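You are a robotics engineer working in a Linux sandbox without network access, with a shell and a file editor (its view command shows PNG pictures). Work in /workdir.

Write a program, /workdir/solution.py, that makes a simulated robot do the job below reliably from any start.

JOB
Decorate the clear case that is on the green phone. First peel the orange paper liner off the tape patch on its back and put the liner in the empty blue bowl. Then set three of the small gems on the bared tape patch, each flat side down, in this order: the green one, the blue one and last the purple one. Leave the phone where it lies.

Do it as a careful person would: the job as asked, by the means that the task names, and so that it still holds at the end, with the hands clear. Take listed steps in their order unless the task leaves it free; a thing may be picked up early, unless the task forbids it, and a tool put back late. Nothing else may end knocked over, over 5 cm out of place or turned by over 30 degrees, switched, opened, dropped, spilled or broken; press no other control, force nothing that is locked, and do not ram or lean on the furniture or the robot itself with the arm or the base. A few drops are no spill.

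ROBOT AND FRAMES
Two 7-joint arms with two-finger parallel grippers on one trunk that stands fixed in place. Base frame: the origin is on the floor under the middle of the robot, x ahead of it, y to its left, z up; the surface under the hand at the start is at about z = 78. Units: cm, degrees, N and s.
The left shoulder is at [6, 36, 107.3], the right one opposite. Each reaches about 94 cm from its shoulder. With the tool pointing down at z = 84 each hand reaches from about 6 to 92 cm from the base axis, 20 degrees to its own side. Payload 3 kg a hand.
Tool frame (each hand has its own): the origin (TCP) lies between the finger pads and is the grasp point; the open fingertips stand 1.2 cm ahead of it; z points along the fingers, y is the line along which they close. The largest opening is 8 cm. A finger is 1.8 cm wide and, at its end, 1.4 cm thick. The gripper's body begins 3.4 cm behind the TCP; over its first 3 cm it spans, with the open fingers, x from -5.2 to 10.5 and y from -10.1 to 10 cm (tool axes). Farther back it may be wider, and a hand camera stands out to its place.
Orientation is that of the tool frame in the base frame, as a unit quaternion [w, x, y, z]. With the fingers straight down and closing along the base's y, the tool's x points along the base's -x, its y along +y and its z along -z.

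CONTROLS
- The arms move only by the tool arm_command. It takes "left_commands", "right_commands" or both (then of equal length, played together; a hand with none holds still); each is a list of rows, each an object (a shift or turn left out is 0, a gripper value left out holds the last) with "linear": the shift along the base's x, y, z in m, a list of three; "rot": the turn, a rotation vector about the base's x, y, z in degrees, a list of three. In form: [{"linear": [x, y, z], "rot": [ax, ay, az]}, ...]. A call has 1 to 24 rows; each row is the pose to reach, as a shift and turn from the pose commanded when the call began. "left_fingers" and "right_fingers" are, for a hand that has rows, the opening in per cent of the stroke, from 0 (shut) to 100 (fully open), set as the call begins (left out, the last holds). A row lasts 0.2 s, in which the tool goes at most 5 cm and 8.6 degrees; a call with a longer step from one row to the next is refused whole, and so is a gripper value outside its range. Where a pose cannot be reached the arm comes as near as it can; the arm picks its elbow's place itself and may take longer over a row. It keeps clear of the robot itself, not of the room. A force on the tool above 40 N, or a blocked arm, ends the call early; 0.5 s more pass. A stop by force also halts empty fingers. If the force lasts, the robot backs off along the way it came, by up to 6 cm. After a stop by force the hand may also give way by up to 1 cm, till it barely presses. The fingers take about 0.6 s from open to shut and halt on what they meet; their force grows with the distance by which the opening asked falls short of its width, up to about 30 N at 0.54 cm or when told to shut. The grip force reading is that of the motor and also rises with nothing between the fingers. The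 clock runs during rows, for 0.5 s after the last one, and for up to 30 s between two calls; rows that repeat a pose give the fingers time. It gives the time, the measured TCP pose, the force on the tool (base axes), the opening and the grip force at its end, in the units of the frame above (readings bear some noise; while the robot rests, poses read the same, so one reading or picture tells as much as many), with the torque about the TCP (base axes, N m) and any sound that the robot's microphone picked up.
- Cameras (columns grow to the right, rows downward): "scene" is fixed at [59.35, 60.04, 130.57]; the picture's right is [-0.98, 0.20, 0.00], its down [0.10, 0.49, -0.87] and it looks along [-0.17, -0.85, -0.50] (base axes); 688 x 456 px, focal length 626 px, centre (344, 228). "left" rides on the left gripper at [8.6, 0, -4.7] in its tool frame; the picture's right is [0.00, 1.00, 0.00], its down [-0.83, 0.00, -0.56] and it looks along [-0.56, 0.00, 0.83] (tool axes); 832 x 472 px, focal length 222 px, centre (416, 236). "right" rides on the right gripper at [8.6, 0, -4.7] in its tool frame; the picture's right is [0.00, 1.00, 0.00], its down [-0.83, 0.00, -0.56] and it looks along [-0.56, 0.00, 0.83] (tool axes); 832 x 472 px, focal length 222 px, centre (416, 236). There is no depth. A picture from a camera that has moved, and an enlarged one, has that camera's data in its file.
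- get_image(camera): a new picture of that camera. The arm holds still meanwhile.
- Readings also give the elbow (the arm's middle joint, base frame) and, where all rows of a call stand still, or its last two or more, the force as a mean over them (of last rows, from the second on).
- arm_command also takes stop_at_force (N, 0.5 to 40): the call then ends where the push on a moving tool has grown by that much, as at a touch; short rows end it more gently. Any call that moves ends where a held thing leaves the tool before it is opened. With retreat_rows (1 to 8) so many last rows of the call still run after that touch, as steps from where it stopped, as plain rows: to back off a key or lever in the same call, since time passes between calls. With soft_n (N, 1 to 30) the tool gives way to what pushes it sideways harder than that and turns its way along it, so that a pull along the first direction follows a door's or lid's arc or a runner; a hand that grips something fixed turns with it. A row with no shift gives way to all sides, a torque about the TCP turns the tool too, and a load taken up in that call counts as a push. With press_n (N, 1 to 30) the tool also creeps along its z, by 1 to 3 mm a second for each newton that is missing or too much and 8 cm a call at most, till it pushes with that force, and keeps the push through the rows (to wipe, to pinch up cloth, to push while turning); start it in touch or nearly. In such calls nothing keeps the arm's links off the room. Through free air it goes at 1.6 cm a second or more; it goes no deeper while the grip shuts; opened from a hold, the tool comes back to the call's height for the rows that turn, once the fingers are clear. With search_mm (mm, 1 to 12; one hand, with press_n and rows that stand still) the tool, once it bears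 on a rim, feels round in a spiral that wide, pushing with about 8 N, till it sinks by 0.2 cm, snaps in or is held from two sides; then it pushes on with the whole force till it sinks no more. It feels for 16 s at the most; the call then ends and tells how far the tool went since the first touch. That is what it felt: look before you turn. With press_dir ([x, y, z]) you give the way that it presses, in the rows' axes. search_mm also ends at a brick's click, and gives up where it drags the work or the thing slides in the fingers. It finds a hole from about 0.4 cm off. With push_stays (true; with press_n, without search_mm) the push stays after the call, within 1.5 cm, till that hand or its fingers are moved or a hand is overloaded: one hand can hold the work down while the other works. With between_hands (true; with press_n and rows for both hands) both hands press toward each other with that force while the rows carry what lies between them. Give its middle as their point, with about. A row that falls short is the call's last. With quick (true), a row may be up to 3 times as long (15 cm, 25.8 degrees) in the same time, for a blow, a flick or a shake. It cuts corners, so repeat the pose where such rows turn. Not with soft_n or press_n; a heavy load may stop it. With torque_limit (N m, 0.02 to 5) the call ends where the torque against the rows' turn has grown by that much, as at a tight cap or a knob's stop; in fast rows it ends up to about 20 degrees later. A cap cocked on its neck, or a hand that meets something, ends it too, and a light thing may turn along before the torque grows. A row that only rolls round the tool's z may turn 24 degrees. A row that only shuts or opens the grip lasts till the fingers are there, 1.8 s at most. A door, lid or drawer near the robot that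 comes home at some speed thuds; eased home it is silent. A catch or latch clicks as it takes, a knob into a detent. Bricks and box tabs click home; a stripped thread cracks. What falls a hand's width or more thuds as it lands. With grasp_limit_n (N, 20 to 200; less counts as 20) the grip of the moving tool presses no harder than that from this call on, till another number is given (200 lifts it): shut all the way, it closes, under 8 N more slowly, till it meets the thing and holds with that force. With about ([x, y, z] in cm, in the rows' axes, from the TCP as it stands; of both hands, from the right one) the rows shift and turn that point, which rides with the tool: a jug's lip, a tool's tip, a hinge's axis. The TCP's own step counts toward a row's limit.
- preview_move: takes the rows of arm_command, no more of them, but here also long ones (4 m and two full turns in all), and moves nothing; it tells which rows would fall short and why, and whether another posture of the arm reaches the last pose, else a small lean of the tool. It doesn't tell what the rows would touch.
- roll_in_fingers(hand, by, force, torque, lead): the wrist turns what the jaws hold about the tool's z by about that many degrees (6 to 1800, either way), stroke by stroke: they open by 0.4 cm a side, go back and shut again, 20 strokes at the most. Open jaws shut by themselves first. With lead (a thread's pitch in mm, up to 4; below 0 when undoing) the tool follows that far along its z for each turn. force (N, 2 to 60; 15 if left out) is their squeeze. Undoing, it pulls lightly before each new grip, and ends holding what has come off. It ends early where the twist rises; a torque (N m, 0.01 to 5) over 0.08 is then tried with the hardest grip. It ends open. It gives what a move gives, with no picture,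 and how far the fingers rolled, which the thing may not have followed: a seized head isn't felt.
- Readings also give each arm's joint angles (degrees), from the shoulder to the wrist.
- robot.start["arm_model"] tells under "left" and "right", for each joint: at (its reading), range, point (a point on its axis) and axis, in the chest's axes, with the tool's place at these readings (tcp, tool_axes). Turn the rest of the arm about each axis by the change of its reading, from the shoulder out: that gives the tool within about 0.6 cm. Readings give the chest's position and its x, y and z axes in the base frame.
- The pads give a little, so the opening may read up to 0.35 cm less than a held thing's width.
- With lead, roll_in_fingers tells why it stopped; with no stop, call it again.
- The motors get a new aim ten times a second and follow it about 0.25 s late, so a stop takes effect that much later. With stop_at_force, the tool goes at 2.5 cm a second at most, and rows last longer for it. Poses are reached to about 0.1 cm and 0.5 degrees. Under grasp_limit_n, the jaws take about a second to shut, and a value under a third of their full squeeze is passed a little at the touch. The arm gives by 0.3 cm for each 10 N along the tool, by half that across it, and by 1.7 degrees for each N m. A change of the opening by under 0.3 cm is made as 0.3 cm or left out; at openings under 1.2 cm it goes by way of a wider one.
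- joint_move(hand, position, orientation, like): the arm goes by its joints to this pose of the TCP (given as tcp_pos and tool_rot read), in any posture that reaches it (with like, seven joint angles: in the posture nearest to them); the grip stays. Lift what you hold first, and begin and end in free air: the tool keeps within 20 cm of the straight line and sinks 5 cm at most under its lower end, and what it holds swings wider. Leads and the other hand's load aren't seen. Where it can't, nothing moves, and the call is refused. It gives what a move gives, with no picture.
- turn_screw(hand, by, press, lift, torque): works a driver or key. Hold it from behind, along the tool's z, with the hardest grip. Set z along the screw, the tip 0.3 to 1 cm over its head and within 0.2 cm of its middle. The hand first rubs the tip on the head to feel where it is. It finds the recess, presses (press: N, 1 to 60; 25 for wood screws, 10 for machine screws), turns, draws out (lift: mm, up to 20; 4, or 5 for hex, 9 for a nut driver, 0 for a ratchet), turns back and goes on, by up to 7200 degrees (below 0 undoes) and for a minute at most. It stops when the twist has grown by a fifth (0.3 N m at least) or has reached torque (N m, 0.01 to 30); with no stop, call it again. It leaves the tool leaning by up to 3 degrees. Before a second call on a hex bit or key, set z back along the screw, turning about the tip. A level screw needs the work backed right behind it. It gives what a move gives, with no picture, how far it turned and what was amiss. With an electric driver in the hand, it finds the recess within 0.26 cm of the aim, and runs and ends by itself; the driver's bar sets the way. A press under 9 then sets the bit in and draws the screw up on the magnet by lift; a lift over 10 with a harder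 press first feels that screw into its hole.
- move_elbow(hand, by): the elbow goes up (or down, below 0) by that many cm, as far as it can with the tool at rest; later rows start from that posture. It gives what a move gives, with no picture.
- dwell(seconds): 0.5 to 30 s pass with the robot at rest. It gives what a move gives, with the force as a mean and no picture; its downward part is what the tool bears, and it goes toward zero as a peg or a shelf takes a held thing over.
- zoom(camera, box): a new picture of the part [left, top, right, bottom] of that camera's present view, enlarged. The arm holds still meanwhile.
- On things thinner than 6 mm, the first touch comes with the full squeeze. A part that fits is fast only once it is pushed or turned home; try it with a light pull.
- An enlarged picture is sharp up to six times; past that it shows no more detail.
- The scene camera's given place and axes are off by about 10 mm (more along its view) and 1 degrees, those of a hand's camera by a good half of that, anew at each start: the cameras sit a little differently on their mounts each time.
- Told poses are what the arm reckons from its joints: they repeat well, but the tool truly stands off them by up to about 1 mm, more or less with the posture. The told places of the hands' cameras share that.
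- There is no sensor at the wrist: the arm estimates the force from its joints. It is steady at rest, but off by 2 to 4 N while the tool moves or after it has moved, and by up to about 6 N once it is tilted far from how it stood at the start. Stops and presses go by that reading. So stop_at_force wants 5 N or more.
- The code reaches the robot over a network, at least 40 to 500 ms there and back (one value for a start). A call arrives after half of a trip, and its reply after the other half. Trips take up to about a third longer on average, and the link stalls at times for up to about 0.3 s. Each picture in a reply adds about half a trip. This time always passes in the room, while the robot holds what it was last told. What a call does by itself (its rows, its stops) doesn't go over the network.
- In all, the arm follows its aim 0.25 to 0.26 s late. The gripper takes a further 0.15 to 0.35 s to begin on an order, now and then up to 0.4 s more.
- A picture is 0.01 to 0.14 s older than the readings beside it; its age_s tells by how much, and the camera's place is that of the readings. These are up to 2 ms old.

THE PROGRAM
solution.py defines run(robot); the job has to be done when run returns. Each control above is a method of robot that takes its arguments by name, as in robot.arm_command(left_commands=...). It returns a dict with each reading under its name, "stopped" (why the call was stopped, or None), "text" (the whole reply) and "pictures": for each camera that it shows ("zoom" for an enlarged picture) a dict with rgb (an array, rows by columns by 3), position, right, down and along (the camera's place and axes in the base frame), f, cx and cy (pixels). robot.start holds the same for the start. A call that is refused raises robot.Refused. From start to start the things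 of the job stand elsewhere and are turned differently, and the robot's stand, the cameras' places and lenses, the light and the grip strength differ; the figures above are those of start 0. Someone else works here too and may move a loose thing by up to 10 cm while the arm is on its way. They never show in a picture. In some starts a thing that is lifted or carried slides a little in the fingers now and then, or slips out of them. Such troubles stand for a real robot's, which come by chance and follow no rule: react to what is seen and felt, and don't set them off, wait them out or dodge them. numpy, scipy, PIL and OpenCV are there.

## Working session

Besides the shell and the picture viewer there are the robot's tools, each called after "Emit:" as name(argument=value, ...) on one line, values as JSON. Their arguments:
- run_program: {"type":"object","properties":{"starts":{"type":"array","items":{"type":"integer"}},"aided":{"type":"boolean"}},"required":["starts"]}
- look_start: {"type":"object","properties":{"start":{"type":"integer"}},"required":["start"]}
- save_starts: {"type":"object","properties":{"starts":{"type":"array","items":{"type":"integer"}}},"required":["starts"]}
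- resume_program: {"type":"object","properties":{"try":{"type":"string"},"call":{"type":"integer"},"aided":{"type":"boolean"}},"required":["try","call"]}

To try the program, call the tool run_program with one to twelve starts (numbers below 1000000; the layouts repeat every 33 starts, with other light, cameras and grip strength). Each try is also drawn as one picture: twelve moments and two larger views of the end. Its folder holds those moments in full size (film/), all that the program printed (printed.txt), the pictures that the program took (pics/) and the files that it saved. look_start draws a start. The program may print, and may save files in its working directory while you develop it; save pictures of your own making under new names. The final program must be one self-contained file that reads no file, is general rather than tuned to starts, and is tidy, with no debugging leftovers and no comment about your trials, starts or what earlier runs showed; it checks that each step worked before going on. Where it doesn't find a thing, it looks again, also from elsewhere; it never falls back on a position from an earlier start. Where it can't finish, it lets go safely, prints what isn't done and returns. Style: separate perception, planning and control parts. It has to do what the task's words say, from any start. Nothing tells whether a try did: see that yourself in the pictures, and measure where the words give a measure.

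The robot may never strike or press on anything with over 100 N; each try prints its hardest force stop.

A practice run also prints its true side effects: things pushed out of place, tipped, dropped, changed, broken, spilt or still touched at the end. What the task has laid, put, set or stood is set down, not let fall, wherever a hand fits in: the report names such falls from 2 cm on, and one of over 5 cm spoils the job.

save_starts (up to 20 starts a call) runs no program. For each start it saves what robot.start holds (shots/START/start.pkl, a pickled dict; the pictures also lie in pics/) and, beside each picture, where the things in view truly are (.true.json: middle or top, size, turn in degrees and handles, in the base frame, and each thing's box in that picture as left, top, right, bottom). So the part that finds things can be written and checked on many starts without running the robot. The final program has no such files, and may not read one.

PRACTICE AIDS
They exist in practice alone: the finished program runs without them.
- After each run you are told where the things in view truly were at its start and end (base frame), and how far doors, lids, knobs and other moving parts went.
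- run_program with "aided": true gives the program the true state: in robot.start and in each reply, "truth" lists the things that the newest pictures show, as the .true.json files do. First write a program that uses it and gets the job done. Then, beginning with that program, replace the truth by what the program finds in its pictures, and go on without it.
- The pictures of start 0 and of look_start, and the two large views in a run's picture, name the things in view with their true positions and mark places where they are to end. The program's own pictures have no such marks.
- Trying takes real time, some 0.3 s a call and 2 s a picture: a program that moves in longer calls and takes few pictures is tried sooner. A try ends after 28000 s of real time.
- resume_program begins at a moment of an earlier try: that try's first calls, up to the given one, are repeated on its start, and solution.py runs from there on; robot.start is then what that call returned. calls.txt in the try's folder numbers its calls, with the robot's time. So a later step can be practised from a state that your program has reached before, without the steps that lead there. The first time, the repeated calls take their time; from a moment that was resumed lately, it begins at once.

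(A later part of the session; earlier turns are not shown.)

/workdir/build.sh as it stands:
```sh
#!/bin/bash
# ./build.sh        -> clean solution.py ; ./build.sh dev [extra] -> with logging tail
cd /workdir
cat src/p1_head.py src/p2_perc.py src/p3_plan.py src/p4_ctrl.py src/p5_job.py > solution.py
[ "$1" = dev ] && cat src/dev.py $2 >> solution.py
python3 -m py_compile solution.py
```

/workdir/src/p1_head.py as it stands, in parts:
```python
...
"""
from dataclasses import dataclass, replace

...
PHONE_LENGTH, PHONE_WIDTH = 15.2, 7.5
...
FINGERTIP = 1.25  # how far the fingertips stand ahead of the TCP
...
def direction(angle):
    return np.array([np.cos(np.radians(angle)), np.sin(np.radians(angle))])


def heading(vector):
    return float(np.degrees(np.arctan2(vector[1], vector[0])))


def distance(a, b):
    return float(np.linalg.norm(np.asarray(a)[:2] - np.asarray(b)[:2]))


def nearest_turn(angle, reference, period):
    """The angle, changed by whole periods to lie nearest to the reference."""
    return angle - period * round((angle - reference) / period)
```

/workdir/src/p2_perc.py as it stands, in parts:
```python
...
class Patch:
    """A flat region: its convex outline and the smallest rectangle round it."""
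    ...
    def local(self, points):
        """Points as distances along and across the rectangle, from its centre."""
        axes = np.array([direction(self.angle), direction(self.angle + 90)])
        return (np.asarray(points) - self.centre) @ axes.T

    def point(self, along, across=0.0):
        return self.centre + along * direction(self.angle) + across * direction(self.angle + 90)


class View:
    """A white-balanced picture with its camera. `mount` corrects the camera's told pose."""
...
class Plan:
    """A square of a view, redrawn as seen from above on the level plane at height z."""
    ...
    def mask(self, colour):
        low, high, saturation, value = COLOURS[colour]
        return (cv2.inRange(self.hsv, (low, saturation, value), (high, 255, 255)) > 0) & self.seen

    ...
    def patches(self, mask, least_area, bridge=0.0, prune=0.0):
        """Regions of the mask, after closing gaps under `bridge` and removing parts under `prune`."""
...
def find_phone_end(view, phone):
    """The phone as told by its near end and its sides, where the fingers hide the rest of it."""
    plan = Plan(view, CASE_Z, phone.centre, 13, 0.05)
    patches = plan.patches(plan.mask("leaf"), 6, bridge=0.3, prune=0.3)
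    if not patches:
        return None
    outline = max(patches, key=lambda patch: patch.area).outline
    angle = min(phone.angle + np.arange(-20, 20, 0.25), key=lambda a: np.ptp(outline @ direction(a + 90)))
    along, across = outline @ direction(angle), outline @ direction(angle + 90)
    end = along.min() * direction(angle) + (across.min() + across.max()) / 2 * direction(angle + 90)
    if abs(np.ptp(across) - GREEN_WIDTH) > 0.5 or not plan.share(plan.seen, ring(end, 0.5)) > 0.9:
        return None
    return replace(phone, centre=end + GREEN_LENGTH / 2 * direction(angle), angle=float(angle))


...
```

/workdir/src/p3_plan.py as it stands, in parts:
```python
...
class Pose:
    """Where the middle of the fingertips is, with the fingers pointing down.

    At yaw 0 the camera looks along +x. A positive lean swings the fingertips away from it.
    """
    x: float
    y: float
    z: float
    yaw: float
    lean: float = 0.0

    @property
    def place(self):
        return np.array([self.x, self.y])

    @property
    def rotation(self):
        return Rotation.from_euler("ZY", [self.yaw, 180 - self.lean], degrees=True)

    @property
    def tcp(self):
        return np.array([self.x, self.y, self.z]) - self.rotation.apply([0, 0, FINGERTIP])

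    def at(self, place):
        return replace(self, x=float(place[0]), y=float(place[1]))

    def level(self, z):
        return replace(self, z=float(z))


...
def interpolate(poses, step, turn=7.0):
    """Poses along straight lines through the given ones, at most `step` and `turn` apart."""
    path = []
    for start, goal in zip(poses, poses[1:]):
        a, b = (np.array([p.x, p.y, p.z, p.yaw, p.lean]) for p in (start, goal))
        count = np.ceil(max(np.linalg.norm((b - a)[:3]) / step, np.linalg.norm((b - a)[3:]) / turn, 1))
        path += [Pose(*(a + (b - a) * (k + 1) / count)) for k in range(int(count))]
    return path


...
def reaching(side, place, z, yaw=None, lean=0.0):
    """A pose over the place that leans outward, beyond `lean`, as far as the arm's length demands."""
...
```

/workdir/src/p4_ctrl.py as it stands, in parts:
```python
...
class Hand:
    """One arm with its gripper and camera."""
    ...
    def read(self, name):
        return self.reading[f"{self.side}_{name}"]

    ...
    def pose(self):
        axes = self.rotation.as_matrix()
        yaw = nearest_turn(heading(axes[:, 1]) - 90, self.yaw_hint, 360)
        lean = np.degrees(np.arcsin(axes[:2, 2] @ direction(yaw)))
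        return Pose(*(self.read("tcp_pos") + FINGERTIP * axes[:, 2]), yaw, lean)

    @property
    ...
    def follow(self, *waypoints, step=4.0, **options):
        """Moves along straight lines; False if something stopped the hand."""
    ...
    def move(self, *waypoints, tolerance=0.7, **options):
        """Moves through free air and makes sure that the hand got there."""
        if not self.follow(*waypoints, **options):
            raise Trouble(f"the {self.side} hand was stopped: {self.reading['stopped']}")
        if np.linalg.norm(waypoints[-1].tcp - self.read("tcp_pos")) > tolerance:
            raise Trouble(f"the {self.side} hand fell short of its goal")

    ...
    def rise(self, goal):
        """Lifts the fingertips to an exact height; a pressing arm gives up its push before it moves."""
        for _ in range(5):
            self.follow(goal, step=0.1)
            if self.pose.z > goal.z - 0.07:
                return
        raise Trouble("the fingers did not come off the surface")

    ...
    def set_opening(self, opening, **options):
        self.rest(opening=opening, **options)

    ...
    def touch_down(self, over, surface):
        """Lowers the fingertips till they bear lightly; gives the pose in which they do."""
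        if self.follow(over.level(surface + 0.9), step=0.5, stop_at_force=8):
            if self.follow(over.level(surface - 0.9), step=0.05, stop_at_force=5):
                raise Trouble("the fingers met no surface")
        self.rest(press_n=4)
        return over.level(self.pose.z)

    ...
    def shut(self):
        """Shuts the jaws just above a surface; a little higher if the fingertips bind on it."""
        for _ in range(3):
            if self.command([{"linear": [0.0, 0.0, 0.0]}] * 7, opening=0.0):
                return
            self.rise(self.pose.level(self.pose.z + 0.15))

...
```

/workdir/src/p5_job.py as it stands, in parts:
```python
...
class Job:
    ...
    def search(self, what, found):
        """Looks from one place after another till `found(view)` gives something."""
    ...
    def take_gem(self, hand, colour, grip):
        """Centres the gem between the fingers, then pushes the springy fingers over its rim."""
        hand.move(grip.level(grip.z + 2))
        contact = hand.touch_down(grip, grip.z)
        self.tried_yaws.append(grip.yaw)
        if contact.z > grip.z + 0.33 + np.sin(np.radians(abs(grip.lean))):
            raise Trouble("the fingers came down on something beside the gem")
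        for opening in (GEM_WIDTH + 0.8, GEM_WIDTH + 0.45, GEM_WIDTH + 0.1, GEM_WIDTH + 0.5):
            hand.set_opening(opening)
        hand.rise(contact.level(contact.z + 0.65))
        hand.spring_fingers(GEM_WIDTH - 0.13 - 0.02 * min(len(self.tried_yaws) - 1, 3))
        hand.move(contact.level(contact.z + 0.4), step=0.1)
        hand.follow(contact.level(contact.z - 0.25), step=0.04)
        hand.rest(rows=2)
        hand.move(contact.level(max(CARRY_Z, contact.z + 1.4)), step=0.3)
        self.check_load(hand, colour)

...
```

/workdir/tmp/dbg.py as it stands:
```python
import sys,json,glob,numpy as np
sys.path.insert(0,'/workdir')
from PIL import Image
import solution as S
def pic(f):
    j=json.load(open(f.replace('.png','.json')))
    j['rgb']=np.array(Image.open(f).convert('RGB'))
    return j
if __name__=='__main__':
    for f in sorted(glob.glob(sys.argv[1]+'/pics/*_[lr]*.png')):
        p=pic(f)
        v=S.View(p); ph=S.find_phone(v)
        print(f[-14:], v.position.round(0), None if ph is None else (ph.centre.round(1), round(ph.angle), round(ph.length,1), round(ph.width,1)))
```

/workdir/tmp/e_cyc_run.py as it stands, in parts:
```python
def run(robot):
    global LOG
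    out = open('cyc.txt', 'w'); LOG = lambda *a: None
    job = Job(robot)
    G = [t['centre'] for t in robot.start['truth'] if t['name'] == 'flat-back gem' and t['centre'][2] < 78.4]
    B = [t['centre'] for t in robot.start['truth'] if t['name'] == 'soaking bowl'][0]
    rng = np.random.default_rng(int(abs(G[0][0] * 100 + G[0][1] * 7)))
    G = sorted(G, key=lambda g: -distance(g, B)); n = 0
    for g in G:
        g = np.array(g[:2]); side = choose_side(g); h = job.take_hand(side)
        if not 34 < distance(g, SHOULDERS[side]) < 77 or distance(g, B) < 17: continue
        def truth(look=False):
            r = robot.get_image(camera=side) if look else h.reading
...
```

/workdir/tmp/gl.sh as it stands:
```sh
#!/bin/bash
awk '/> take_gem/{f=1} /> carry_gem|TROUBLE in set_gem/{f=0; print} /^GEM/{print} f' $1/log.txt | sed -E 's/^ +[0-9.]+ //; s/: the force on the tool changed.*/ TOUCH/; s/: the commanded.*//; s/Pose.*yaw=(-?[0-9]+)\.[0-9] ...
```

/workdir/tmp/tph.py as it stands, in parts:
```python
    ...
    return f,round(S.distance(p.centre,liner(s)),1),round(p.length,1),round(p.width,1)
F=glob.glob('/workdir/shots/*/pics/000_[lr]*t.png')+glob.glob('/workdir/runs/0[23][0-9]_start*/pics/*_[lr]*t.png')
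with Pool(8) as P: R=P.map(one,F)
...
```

```bash
cd /workdir && cat > tmp/tend.py <<'E'
from dbg import *
import re,os
from dataclasses import replace
def cases(runs):
    for d in sorted(sum((glob.glob(f'/workdir/runs/{r}_start*') for r in runs),[])):
        L=open(d+'/log.txt').read().split('\n')
        M=[np.array(re.search(r'\[(.*)\]',l)[1].split(),float) for l in L if l.startswith('MOUNT')]
        if len(M)<2: continue
        PH=[l for l in L if l.startswith('PHONE')]
        c=np.array(eval(re.match(r'PHONE (\[[^]]*\])',PH[-1])[1])[:2]); a=float(re.match(r'PHONE \[[^]]*\] (\S+)',PH[-1])[1])+90
        ph=S.Patch(None,100,c,15.2,7.5,a)
        for f in sorted(glob.glob(d+'/pics/*_[lr]*t.png')):
            j=json.load(open(f.replace('.png','.json')))
            yield d,f,j,ph,M[0 if 'left' in f[-9:] else 1]
if __name__=='__main__':
  for d,f,j,ph,m in cases(['030','032','033']):
    p=np.array(j['position'])
    if abs(p[2]-86.35)<0.3 and S.distance(p,ph.point(-4.2-8.6))<1.5:
        v=S.View(pic(f),m); r=S.find_phone_end(v,ph)
        if r is None or S.distance(r.centre,ph.centre)>0.5 or abs(r.angle-ph.angle)>3:
            plan=S.Plan(v,S.CASE_Z,ph.centre,13,0.05)
            P=plan.patches(plan.mask("leaf"), 2, bridge=0.3, prune=0.3)
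            print(f[14:], r and (round(S.distance(r.centre,ph.centre),2),round(r.angle-ph.angle,1)), [(round(q.area),round(float(np.ptp(ph.local(q.outline)[:,1])),2)) for q in P])
E
./build.sh; cd tmp; python3 tend.py
```

```text
030_start7/pics/170_left.png None [(18, 6.51), (16, 7.11)]
030_start7/pics/208_right.png None [(19, 6.63), (19, 7.2)]
032_start12/pics/133_left.png None [(19, 7.19), (25, 5.83)]
032_start15/pics/159_left.png None [(21, 6.16), (17, 7.17)]
032_start15/pics/225_left.png None [(21, 5.92), (18, 7.17)]
032_start9/pics/127_right.png None [(30, 6.74), (21, 7.15)]
032_start9/pics/167_right.png None [(29, 6.63), (21, 7.14)]
032_start9/pics/209_left.png None [(20, 6.66), (19, 7.22)]
033_start19/pics/136_right.png (0.52, -0.2) [(14, 5.62), (20, 7.11)]
033_start19/pics/173_right.png (0.51, -0.2) [(14, 5.67), (19, 7.13)]
033_start19/pics/212_left.png None [(16, 6.64), (16, 7.11)]
033_start19/pics/213_left.png None [(20, 6.59), (16, 7.11)]
033_start23/pics/202_right.png None [(3, 2.28), (18, 6.6), (18, 7.19)]
```

```bash
cd /workdir && python3 - <<'E'
def sub(f,a,b):
    s=open(f).read(); assert s.count(a)==1,(f,a,s.count(a)); open(f,'w').write(s.replace(a,b))
sub('src/p2_perc.py','''    outline = max(patches, key=lambda patch: patch.area).outline
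    angle =''','''    outline = min(patches, key=lambda patch: distance(patch.centre, phone.point(-PHONE_LENGTH / 2))).outline
    angle =''')
sub('src/p5_job.py','GEM_WIDTH - 0.13 - 0.02 * min(len(self.tried_yaws) - 1, 3)','GEM_WIDTH - 0.13')
P='src/p3_plan.py'
sub(P,'''    At yaw 0 the camera looks along +x. A positive lean swings the fingertips away from it.
''','''    At yaw 0 the camera looks along +x. A positive lean swings the fingertips away from it,
    and a positive roll swings them to its right.
''')
sub(P,'''    lean: float = 0.0

''','''    lean: float = 0.0
    roll: float = 0.0

''')
sub(P,'''Rotation.from_euler("ZY", [self.yaw, 180 - self.lean], degrees=True)''','''Rotation.from_euler("ZYX", [self.yaw, 180 - self.lean, self.roll], degrees=True)''')
sub(P,'''np.array([p.x, p.y, p.z, p.yaw, p.lean]) for p in (start, goal))''','''np.array(astuple(pose)) for pose in (start, goal))''')
sub('src/p1_head.py','import dataclass, replace','import astuple, dataclass, replace')
sub('src/p4_ctrl.py','''        yaw = nearest_turn(heading(axes[:, 1]) - 90, self.yaw_hint, 360)
        lean = np.degrees(np.arcsin(axes[:2, 2] @ direction(yaw)))
        return Pose(*(self.read("tcp_pos") + FINGERTIP * axes[:, 2]), yaw, lean)
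''','''        yaw = nearest_turn(heading(-axes[:, 0]), self.yaw_hint, 360)
        lean, roll = np.degrees([np.arcsin(-axes[2, 0]), np.arctan2(-axes[2, 1], -axes[2, 2])])
        return Pose(*(self.read("tcp_pos") + FINGERTIP * axes[:, 2]), yaw, lean, roll)
''')
E
./build.sh; cd tmp; python3 tend.py; python3 - <<'E'
from dbg import *
class R: pass
for p in (S.Pose(1,2,3,40,15,0),S.Pose(1,2,3,-120,-10,25)):
    r=R(); x,y,z,w=p.rotation.as_quat(); r.start={'left_tool_rot':[w,x,y,z],'left_tcp_pos':p.tcp}
    print(np.round(S.astuple(S.Hand(r,'left').pose),2))
print(S.Pose(0,0,0,0,0,25).rotation.as_matrix().round(2))
E
cd ..; cat > tmp/e_flip.py <<'E'


def run(robot):
    h = Hand(robot, "left"); h.yaw_hint = -53; h.asked_opening = 1.55
    rng = np.random.default_rng(1)
    g = np.array([33.7, -1.2])
    def truth(look=False):
        r = robot.get_image(camera='left') if look else h.reading
        return min([t for t in r.get('truth', []) if t['name'] == 'flat-back gem'], key=lambda t: distance(t['centre'], g))
    def st(t=None): t = t or truth(); return f"{t['centre'][2]}/{t['tilt']}"
    truth(True)
    h.follow(h.pose.level(78.05), step=0.2); h.set_opening(2.7); h.follow(h.pose.level(84.5))
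    cases = [(z, off, o) for o, off in ((1.5, 0.22), (1.4, 0.3)) for z in (0.3, 0.2, 0.1)] * 2
    for k, (z, off, o) in enumerate(cases):
        t = truth(True); g = np.array(t['centre'][:2])
        if t['tilt'] < 150: print('upright', t); break
        p = reaching('left', g, 78, -53 + rng.uniform(-18, 18))
        h.move(p.level(80), opening=2.7); c = h.touch_down(p, 78)
        for w in (2.35, 2.0, 1.65, 2.05): h.set_opening(w)
        s = st(); h.rise(c.level(c.z + 0.8)); h.set_opening(o)
        q = c.at(c.place - off * direction(c.yaw + 90))
        h.follow(q.level(c.z + 0.65), step=0.1); h.follow(q.level(c.z + z), step=0.04, stop_at_force=10); s += ' down ' + st()
        h.shut(); s += f" shut {st()} gap {h.read('finger_gap')} gf {h.read('grasp_force')}"
        h.follow(q.level(c.z + 1.3), step=0.3); s += ' up ' + st()
        if k < 2: robot.zoom(camera="left", box=[356, 245, 476, 335])
        if k == len(cases) - 1:
            h.follow(replace(q.level(c.z + 1.3), roll=28)); s += ' roll ' + st()
        else: h.follow(q.level(c.z + 0.4), step=0.3)
        h.set_opening(2.7); h.follow(q.level(84.5))
        print((z, off, o), s, 'end', st(truth(True)))
E
./build.sh dev tmp/e_flip.py
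```

```text
033_start19/pics/136_right.png (0.52, -0.2) [(14, 5.62), (20, 7.11)]
033_start19/pics/173_right.png (0.51, -0.2) [(14, 5.67), (19, 7.13)]
[ 1.  2.  3. 40. 15. -0.]
[   1.    2.    3. -120.  -10.   25.]
[[-1.    0.    0.  ]
 [ 0.    0.91 -0.42]
 [-0.   -0.42 -0.91]]
```

Emit:
resume_program(try="runs/033_start19", call=174, aided=true)

```text
start 19: the program crashed; ended at 379 s after 41 calls; force stops 0; side effects: gem tipped; picture: runs/039_start19/film.png
truly, at the start (base frame, cm): orange tape liner middle [63.6, -0.1, 79.0], its own corners [[58.1, 2.1, 79.0], [58.5, -3.0, 79.0], [69.0, -2.2, 79.0], [68.6, 2.9, 79.0]], 100% lying open; soaking bowl middle [38.7, -33.4, 81.0], turned -158.0 degrees; flat-back gem middle [72.4, -9.6, 78.2], turned -122.0 degrees; taped case back top [63.7, 0.0, 79.0], turned -86.0 degrees; flat-back gem middle [31.4, 2.3, 78.2], turned -25.0 degrees; flat-back gem middle [33.7, -1.2, 78.2], turned -99.0 degrees; water bead pouch middle [64.7, 11.4, 78.6]; denim phone case middle [67.0, -33.5, 78.9], turned -89.0 degrees; bead bowl middle [69.0, 36.0, 80.8], turned -90.0 degrees; clear phone case middle [64.9, 0.1, 78.5], turned -86.0 degrees; phone middle [64.9, 0.1, 78.5], turned -86.0 degrees; yellow backdrop board middle [66.5, -38.5, 78.2], turned -91.0 degrees; denim pocket middle [62.2, -46.1, 78.6], its own corners [[58.0, -42.6, 78.5], [57.3, -48.6, 78.5], [62.2, -49.8, 78.8], [63.1, -42.6, 78.7]], 77% lying open; spoon middle [55.5, 36.0, 78.9], turned -82.0 degrees; charging pad middle [88.0, 23.5, 78.4], turned -90.0 degrees; rubber hand roller middle [85.1, -2.1, 78.8], turned -86.0 degrees
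truly, at the end (base frame, cm): 
truly, parts that move: rubber roll turns from 0 (shut) to 360 (open) degrees: 0 at the start, 0 to 0 on the way, 0 at the end; loaded glue stick slides from 0 (shut) to 46 (open) mm: 0 at the start, 0 to 0 on the way, 0 at the end; glue gun switch slides from 0 (shut) to 8 (open) mm: -0 at the start, -0 to -0 on the way, -0 at the end; glue gun trigger slides from 0 (shut) to 11 (open) mm: -0 at the start, -0 to -0 on the way, -0 at the end
(0.3, 0.22, 1.5) 78.2/180 down 78.3/175 shut 78.2/180 gap 0.0 gf 26.3 up 78.2/180 end 78.2/180
Traceback (most recent call last):
  File "solution.py", line 1117, in run
    h.follow(q.level(c.z + 1.3), step=0.3); s += ' up ' + st()
                                                          ~~^^
  File "solution.py", line 1103, in st
    def st(t=None): t = t or truth(); return f"{t['centre'][2]}/{t['tilt']}"
                             ~~~~~^^
  File "solution.py", line 1102, in truth
    return min([t for t in r.get('truth', []) if t['name'] == 'flat-back gem'], key=lambda t: distance(t['centre'], g))
ValueError: min() iterable argument is empty
```

```bash
cd /workdir && ls && cat build.sh && wc -l src/*.py
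```

```text
__pycache__
build.sh
pics
runs
shots
solution.py
src
start0
tmp
#!/bin/bash
# ./build.sh        -> clean solution.py ; ./build.sh dev [extra] -> with logging tail
cd /workdir
cat src/p1_head.py src/p2_perc.py src/p3_plan.py src/p4_ctrl.py src/p5_job.py > solution.py
[ "$1" = dev ] && cat src/dev.py $2 >> solution.py
python3 -m py_compile solution.py
   54 src/dev.py
   48 src/p1_head.py
  293 src/p2_perc.py
  166 src/p3_plan.py
  139 src/p4_ctrl.py
  393 src/p5_job.py
 1093 total
```

```bash
cd /workdir && cat src/p1_head.py src/p2_perc.py
```

```text
"""Peel the liner off the phone case, put it in the blue bowl and set three gems on the tape.

Lengths are in cm, angles in degrees and forces in N, all in the robot's base frame.
The parts are: perception (pictures to places), planning (places to hand poses),
control (hand poses to robot calls) and the job, which strings them together.
"""
from dataclasses import astuple, dataclass, replace

import cv2
import numpy as np
from scipy.optimize import least_squares
from scipy.spatial.transform import Rotation

TABLE_Z = 78.0
CASE_Z = TABLE_Z + 1.0
PHONE_LENGTH, PHONE_WIDTH = 15.2, 7.5
GREEN_LENGTH, GREEN_WIDTH = 14.8, 7.2  # of the phone's back, within the case's rim
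LINER_LENGTH, LINER_WIDTH = 10.5, 5.1
BOWL_RADIUS, BOWL_RIM_Z = 6.6, TABLE_Z + 5.9
GEM_WIDTH = 1.55
GEM_ORDER = ("green", "blue", "purple")

SHOULDERS = {"left": np.array([6.0, 36.0]), "right": np.array([6.0, -36.0])}
SHOULDER_Z = 107.3
FINGERTIP = 1.25  # how far the fingertips stand ahead of the TCP


class Trouble(Exception):
    """A step did not work; the message says which."""


def direction(angle):
    return np.array([np.cos(np.radians(angle)), np.sin(np.radians(angle))])


def heading(vector):
    return float(np.degrees(np.arctan2(vector[1], vector[0])))


def distance(a, b):
    return float(np.linalg.norm(np.asarray(a)[:2] - np.asarray(b)[:2]))


def nearest_turn(angle, reference, period):
    """The angle, changed by whole periods to lie nearest to the reference."""
    return angle - period * round((angle - reference) / period)


# ---------------------------------------------------------------------------------------------
# Perception
# ---------------------------------------------------------------------------------------------

# Lowest hue, highest hue, least saturation and least value, on OpenCV's scales.
COLOURS = {
    "liner": (10, 24, 170, 50),
    "phone": (10, 50, 28, 70),
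    "leaf": (30, 50, 110, 40),
    "bowl": (88, 102, 40, 35),
    "green": (60, 87, 60, 30),
    "blue": (100, 116, 110, 35),
    "purple": (124, 152, 60, 30),
    "anything": (0, 180, 70, 50),
}


@dataclass
class Patch:
    """A flat region: its convex outline and the smallest rectangle round it."""
    outline: np.ndarray
    area: float
    centre: np.ndarray
    length: float
    width: float
    angle: float

    @classmethod
    def around(cls, outline, area):
        centre, (a, b), angle = cv2.minAreaRect(outline.astype(np.float32))
        angle = nearest_turn(angle if a >= b else angle + 90, 0, 180)
        return cls(outline, area, np.array(centre), max(a, b), min(a, b), angle)

    def resembles(self, length, width):
        """Whether it has this shape, and this size as far as an uncorrected camera can tell."""
        along, across = self.length / length, self.width / width
        return abs(along / across - 1) < 0.16 and 0.75 < (along + across) / 2 < 1.3

    def turned_like(self, angle):
        """The same rectangle, with its long axis pointing the way that is nearer to the angle."""
        return replace(self, angle=nearest_turn(self.angle, angle, 180))

    def local(self, points):
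        """Points as distances along and across the rectangle, from its centre."""
        axes = np.array([direction(self.angle), direction(self.angle + 90)])
        return (np.asarray(points) - self.centre) @ axes.T

    def point(self, along, across=0.0):
        return self.centre + along * direction(self.angle) + across * direction(self.angle + 90)


class View:
    """A white-balanced picture with its camera. `mount` corrects the camera's told pose."""

    def __init__(self, picture, mount=(0.0,) * 6):
        rgb = picture["rgb"].astype(np.float32)
        high, low = rgb.max(axis=2), rgb.min(axis=2)
        grey = (high > 70) & (high < 245) & (high - low < 0.25 * high)
        white = np.median(rgb[grey], axis=0) if grey.any() else np.full(3, 170.0)
        self.rgb = np.clip(rgb * (170 / white), 0, 255).astype(np.uint8)
        self.told_position = np.array(picture["position"], float)
        self.told_axes = np.array([picture[k] for k in ("right", "down", "along")], float)
        self.lens = np.array([[picture["f"], 0, picture["cx"] - 0.5],
                              [0, picture["f"], picture["cy"] - 0.5], [0, 0, 1]])
        self.mount = np.array(mount)

    @property
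    def position(self):
        return self.told_position + self.mount[:3] @ self.told_axes

    def homography(self, z):
        """Maps (x, y, 1) on the level plane at height z to pixels."""
        axes = Rotation.from_rotvec(self.mount[3:], degrees=True).as_matrix() @ self.told_axes
        origin = axes @ ([0, 0, z] - self.position)
        return self.lens @ np.column_stack([axes[:, 0], axes[:, 1], origin])

    def to_pixels(self, points, z):
        return transform(self.homography(z), points)

    def to_plane(self, pixels, z):
        return transform(np.linalg.inv(self.homography(z)), pixels)


class Plan:
    """A square of a view, redrawn as seen from above on the level plane at height z."""

    def __init__(self, view, z, centre, half, cell):
        self.cell = cell
        self.origin = np.asarray(centre[:2], float) - half
        size = int(2 * half / cell)
        grid = np.array([[cell, 0, self.origin[0]], [0, cell, self.origin[1]], [0, 0, 1]])
        warp = view.homography(z) @ grid
        flags = cv2.INTER_LINEAR | cv2.WARP_INVERSE_MAP
        self.rgb = cv2.warpPerspective(view.rgb, warp, (size, size), flags=flags)
        steps = np.arange(size)
        ahead = warp[2, 0] * steps + warp[2, 1] * steps[:, None] + warp[2, 2] > 1
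        frame = np.ones(view.rgb.shape[:2], np.uint8)
        self.seen = (cv2.warpPerspective(frame, warp, (size, size), flags=flags) > 0) & ahead
        self.hsv = cv2.cvtColor(self.rgb, cv2.COLOR_RGB2HSV)

    def mask(self, colour):
        low, high, saturation, value = COLOURS[colour]
        return (cv2.inRange(self.hsv, (low, saturation, value), (high, 255, 255)) > 0) & self.seen

    def points(self, mask):
        return self.origin + self.cell * np.argwhere(mask)[:, ::-1]

    def patches(self, mask, least_area, bridge=0.0, prune=0.0):
        """Regions of the mask, after closing gaps under `bridge` and removing parts under `prune`."""
        image = mask.astype(np.uint8)
        for size, operation in ((bridge, cv2.MORPH_CLOSE), (prune, cv2.MORPH_OPEN)):
            cells = 2 * int(size / self.cell / 2) + 1
            disc = cv2.getStructuringElement(cv2.MORPH_ELLIPSE, (cells, cells))
            image = cv2.morphologyEx(image, operation, disc)
        contours, _ = cv2.findContours(image, cv2.RETR_EXTERNAL, cv2.CHAIN_APPROX_NONE)
        areas = [cv2.contourArea(contour) * self.cell ** 2 for contour in contours]
        return [Patch.around(self.origin + self.cell * cv2.convexHull(contour)[:, 0], area)
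                for contour, area in zip(contours, areas) if area >= least_area]

    def share(self, mask, points):
        """The share of the points that lie on the mask."""
        cells = np.round((points - self.origin) / self.cell).astype(int)
        inside = ((cells >= 0) & (cells < len(mask))).all(axis=1)
        return mask[cells[inside, 1], cells[inside, 0]].sum() / len(points)


def transform(matrix, points):
    mapped = np.asarray(points, float) @ matrix[:, :2].T + matrix[:, 2]
    return mapped[..., :2] / mapped[..., 2:]


def ring(centre, radius, count=36):
    return centre + radius * direction(np.arange(count) * 360 / count).T


def wide_plan(view, z):
    """A coarse plan of all of the table that the arms reach."""
    return Plan(view, z, (55, 3), 56, 0.125)


def clear_sight(view, place):
    """Whether the place lies within the arms' reach and is not seen at a grazing angle."""
    return (min(distance(place, shoulder) for shoulder in SHOULDERS.values()) < 86
            and distance(place, view.position) < 2.4 * (view.position[2] - TABLE_Z))


def find_phone(view):
    """The green phone, the only thing of its size in these colours that is partly leaf green."""
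    plan = wide_plan(view, CASE_Z)
    green = plan.mask("phone") & (plan.hsv[..., 0] >= 30)
    for patch in plan.patches(plan.mask("phone"), 60, bridge=0.4, prune=1.5):
        border = np.array([patch.point(a * (patch.length / 2 - 0.7), b * (patch.width / 2 - 0.7))
                           for a in np.linspace(-1, 1, 9) for b in (-1, 1)])
        if patch.resembles(PHONE_LENGTH, PHONE_WIDTH) and plan.share(green, border) > 0.3:
            return patch
    return None


def find_phone_end(view, phone):
    """The phone as told by its near end and its sides, where the fingers hide the rest of it."""
    plan = Plan(view, CASE_Z, phone.centre, 13, 0.05)
    patches = plan.patches(plan.mask("leaf"), 6, bridge=0.3, prune=0.3)
    if not patches:
        return None
    outline = min(patches, key=lambda patch: distance(patch.centre, phone.point(-PHONE_LENGTH / 2))).outline
    angle = min(phone.angle + np.arange(-20, 20, 0.25), key=lambda a: np.ptp(outline @ direction(a + 90)))
    along, across = outline @ direction(angle), outline @ direction(angle + 90)
    end = along.min() * direction(angle) + (across.min() + across.max()) / 2 * direction(angle + 90)
    if abs(np.ptp(across) - GREEN_WIDTH) > 0.5 or not plan.share(plan.seen, ring(end, 0.5)) > 0.9:
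        return None
    return replace(phone, centre=end + GREEN_LENGTH / 2 * direction(angle), angle=float(angle))


def find_flat_liner(view, phone):
    """The liner where it lies flat and wholly in view on the case, with its four corners."""
    plan = Plan(view, CASE_Z, phone.centre, 12, 0.03)
    redness = cv2.GaussianBlur(plan.rgb[..., 0].astype(np.float32) - plan.rgb[..., 1], (0, 0), 1.5)
    core = plan.mask("liner")
    if not core.any():
        return None
    mask = (redness > 0.35 * np.median(redness[core])) & plan.seen
    for patch in plan.patches(mask, 0.5 * LINER_LENGTH * LINER_WIDTH, prune=0.5):
        if patch.resembles(LINER_LENGTH, LINER_WIDTH) and patch.area > 0.92 * patch.length * patch.width:
            edge = mask & ~cv2.erode(mask.astype(np.uint8), np.ones((3, 3), np.uint8)).astype(bool)
            corners = fit_corners(patch.turned_like(phone.angle), plan.points(edge))
            if corners is not None:
                return Patch.around(corners, patch.area).turned_like(phone.angle), corners
    return None


def fit_corners(patch, edge):
    """Where straight lines through the edge points along the four sides of the patch meet."""
    local, half = patch.local(edge), np.array([patch.length, patch.width]) / 2
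    lines = []
    for axis, sign in ((0, 1), (1, 1), (0, -1), (1, -1)):
        on_side = ((np.abs(local[:, axis] - sign * half[axis]) < 0.5)
                   & (np.abs(local[:, 1 - axis]) < half[1 - axis] - 0.6))
        if on_side.sum() < 30:
            return None
        dx, dy, x, y = cv2.fitLine(edge[on_side].astype(np.float32), cv2.DIST_HUBER, 0, 0.01, 0.01)[:, 0]
        lines.append(np.cross([x, y, 1.0], [x + dx, y + dy, 1.0]))
    corners = np.cross(lines, np.roll(lines, -1, axis=0))
    return corners[:, :2] / corners[:, 2:]


def find_bowl(view):
    """The centre of the blue bowl's rim: the largest circle within its outline."""
    plan = wide_plan(view, BOWL_RIM_Z)
    for patch in plan.patches(plan.mask("bowl"), 60, bridge=0.6, prune=0.4):
        filled = np.zeros(plan.seen.shape, np.uint8)
        cv2.fillConvexPoly(filled, np.round((patch.outline - plan.origin) / plan.cell).astype(np.int32), 1)
        depth = cv2.distanceTransform(filled, cv2.DIST_L2, 5) * plan.cell
        centre = plan.points(depth > depth.max() - 0.1).mean(axis=0)
        if (abs(depth.max() - BOWL_RADIUS) < 0.9 and patch.length < 3 * BOWL_RADIUS
                and plan.share(plan.seen, ring(centre, BOWL_RADIUS + 0.3)) > 0.9):
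            return centre
    return None


def find_gems(view, colour, z=TABLE_Z):
    """Centres of the lone gems of this colour that lie on the plane at height z."""
    z += 0.08
    plan = wide_plan(view, z)
    centres = []
    for rough in plan.patches(plan.mask(colour), 0.4, bridge=0.4):
        if rough.length > 3.5 or not clear_sight(view, rough.centre):
            continue
        close = Plan(view, z, rough.centre, 2.5, 0.025)
        mask = close.mask(colour)
        patches = close.patches(mask, 0.5, bridge=0.3, prune=0.1)
        if not patches:
            continue
        gem = max(patches, key=lambda patch: patch.area)
        slack = 0.25 + distance(gem.centre, view.position) / 100
        around = ring(gem.centre, gem.length / 2 + 0.4)
        bluish = (close.hsv[..., 0] > 55) & close.mask("anything")
        if (abs(gem.width - GEM_WIDTH) < slack + 0.1 and gem.length < GEM_WIDTH + 2 * slack
                and close.share(close.seen & ~bluish, around) > 0.7):
            moments = cv2.moments((gem.outline - gem.centre).astype(np.float32))
            centres.append(gem.centre + np.array([moments["m10"], moments["m01"]]) / moments["m00"])
    return centres


def gem_shows_at(view, colour, place, z):
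    """Whether there is a gem of this colour at the place, as between a hand's fingertips."""
    plan = Plan(view, z + 0.25, place, 0.8, 0.04)
    return plan.mask(colour).mean() > 0.15


def find_loose_liner(view):
    """The liner wherever it lies outside the bowl, flat or bent."""
    plan = wide_plan(view, TABLE_Z + 0.7)
    for patch in plan.patches(plan.mask("liner") & (plan.hsv[..., 0] < 23), 14, bridge=0.4, prune=0.6):
        if 5 < patch.length < 14 and patch.width < 8 and clear_sight(view, patch.centre):
            return patch
    return None


def liner_lies_in(view, bowl):
    """Whether a view from above the bowl shows the liner within the rim."""
    plan = Plan(view, BOWL_RIM_Z, bowl, BOWL_RADIUS, 0.05)
    inside = np.linalg.norm(plan.points(plan.mask("liner")) - bowl, axis=1) < BOWL_RADIUS - 0.5
    return inside.sum() * plan.cell ** 2 > 6


def find_clutter(view, gem, z):
    """Points of other coloured things that lie round a gem."""
    plan = Plan(view, z + 0.4, gem, 6, 0.1)
    mask = cv2.morphologyEx(plan.mask("anything").astype(np.uint8), cv2.MORPH_OPEN, np.ones((3, 3), np.uint8))
    points = plan.points(mask > 0)
    return points[np.linalg.norm(points - gem, axis=1) > 1.4]


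def fit_mount(sightings, z):
    """The camera correction that makes views of the same points agree, and the error in pixels.

    `sightings` holds (view, pixels) pairs; the points lie on the plane at height z.
    """
    spread = np.array([0.5, 0.5, 1.0, 0.6, 0.6, 0.6])

    def misfit(values):
        errors = []
        for view, pixels in sightings:
            view.mount = values[:6]
            errors.append((view.to_pixels(values[6:].reshape(-1, 2), z) - pixels).ravel())
        return np.concatenate(errors + [0.6 * values[:6] / spread])

    first_view, first_pixels = sightings[0]
    guess = np.concatenate([np.zeros(6), first_view.to_plane(first_pixels, z).ravel()])
    fit = least_squares(misfit, guess)
    return fit.x[:6], float(np.sqrt(np.mean(fit.fun[:-6] ** 2)))
```

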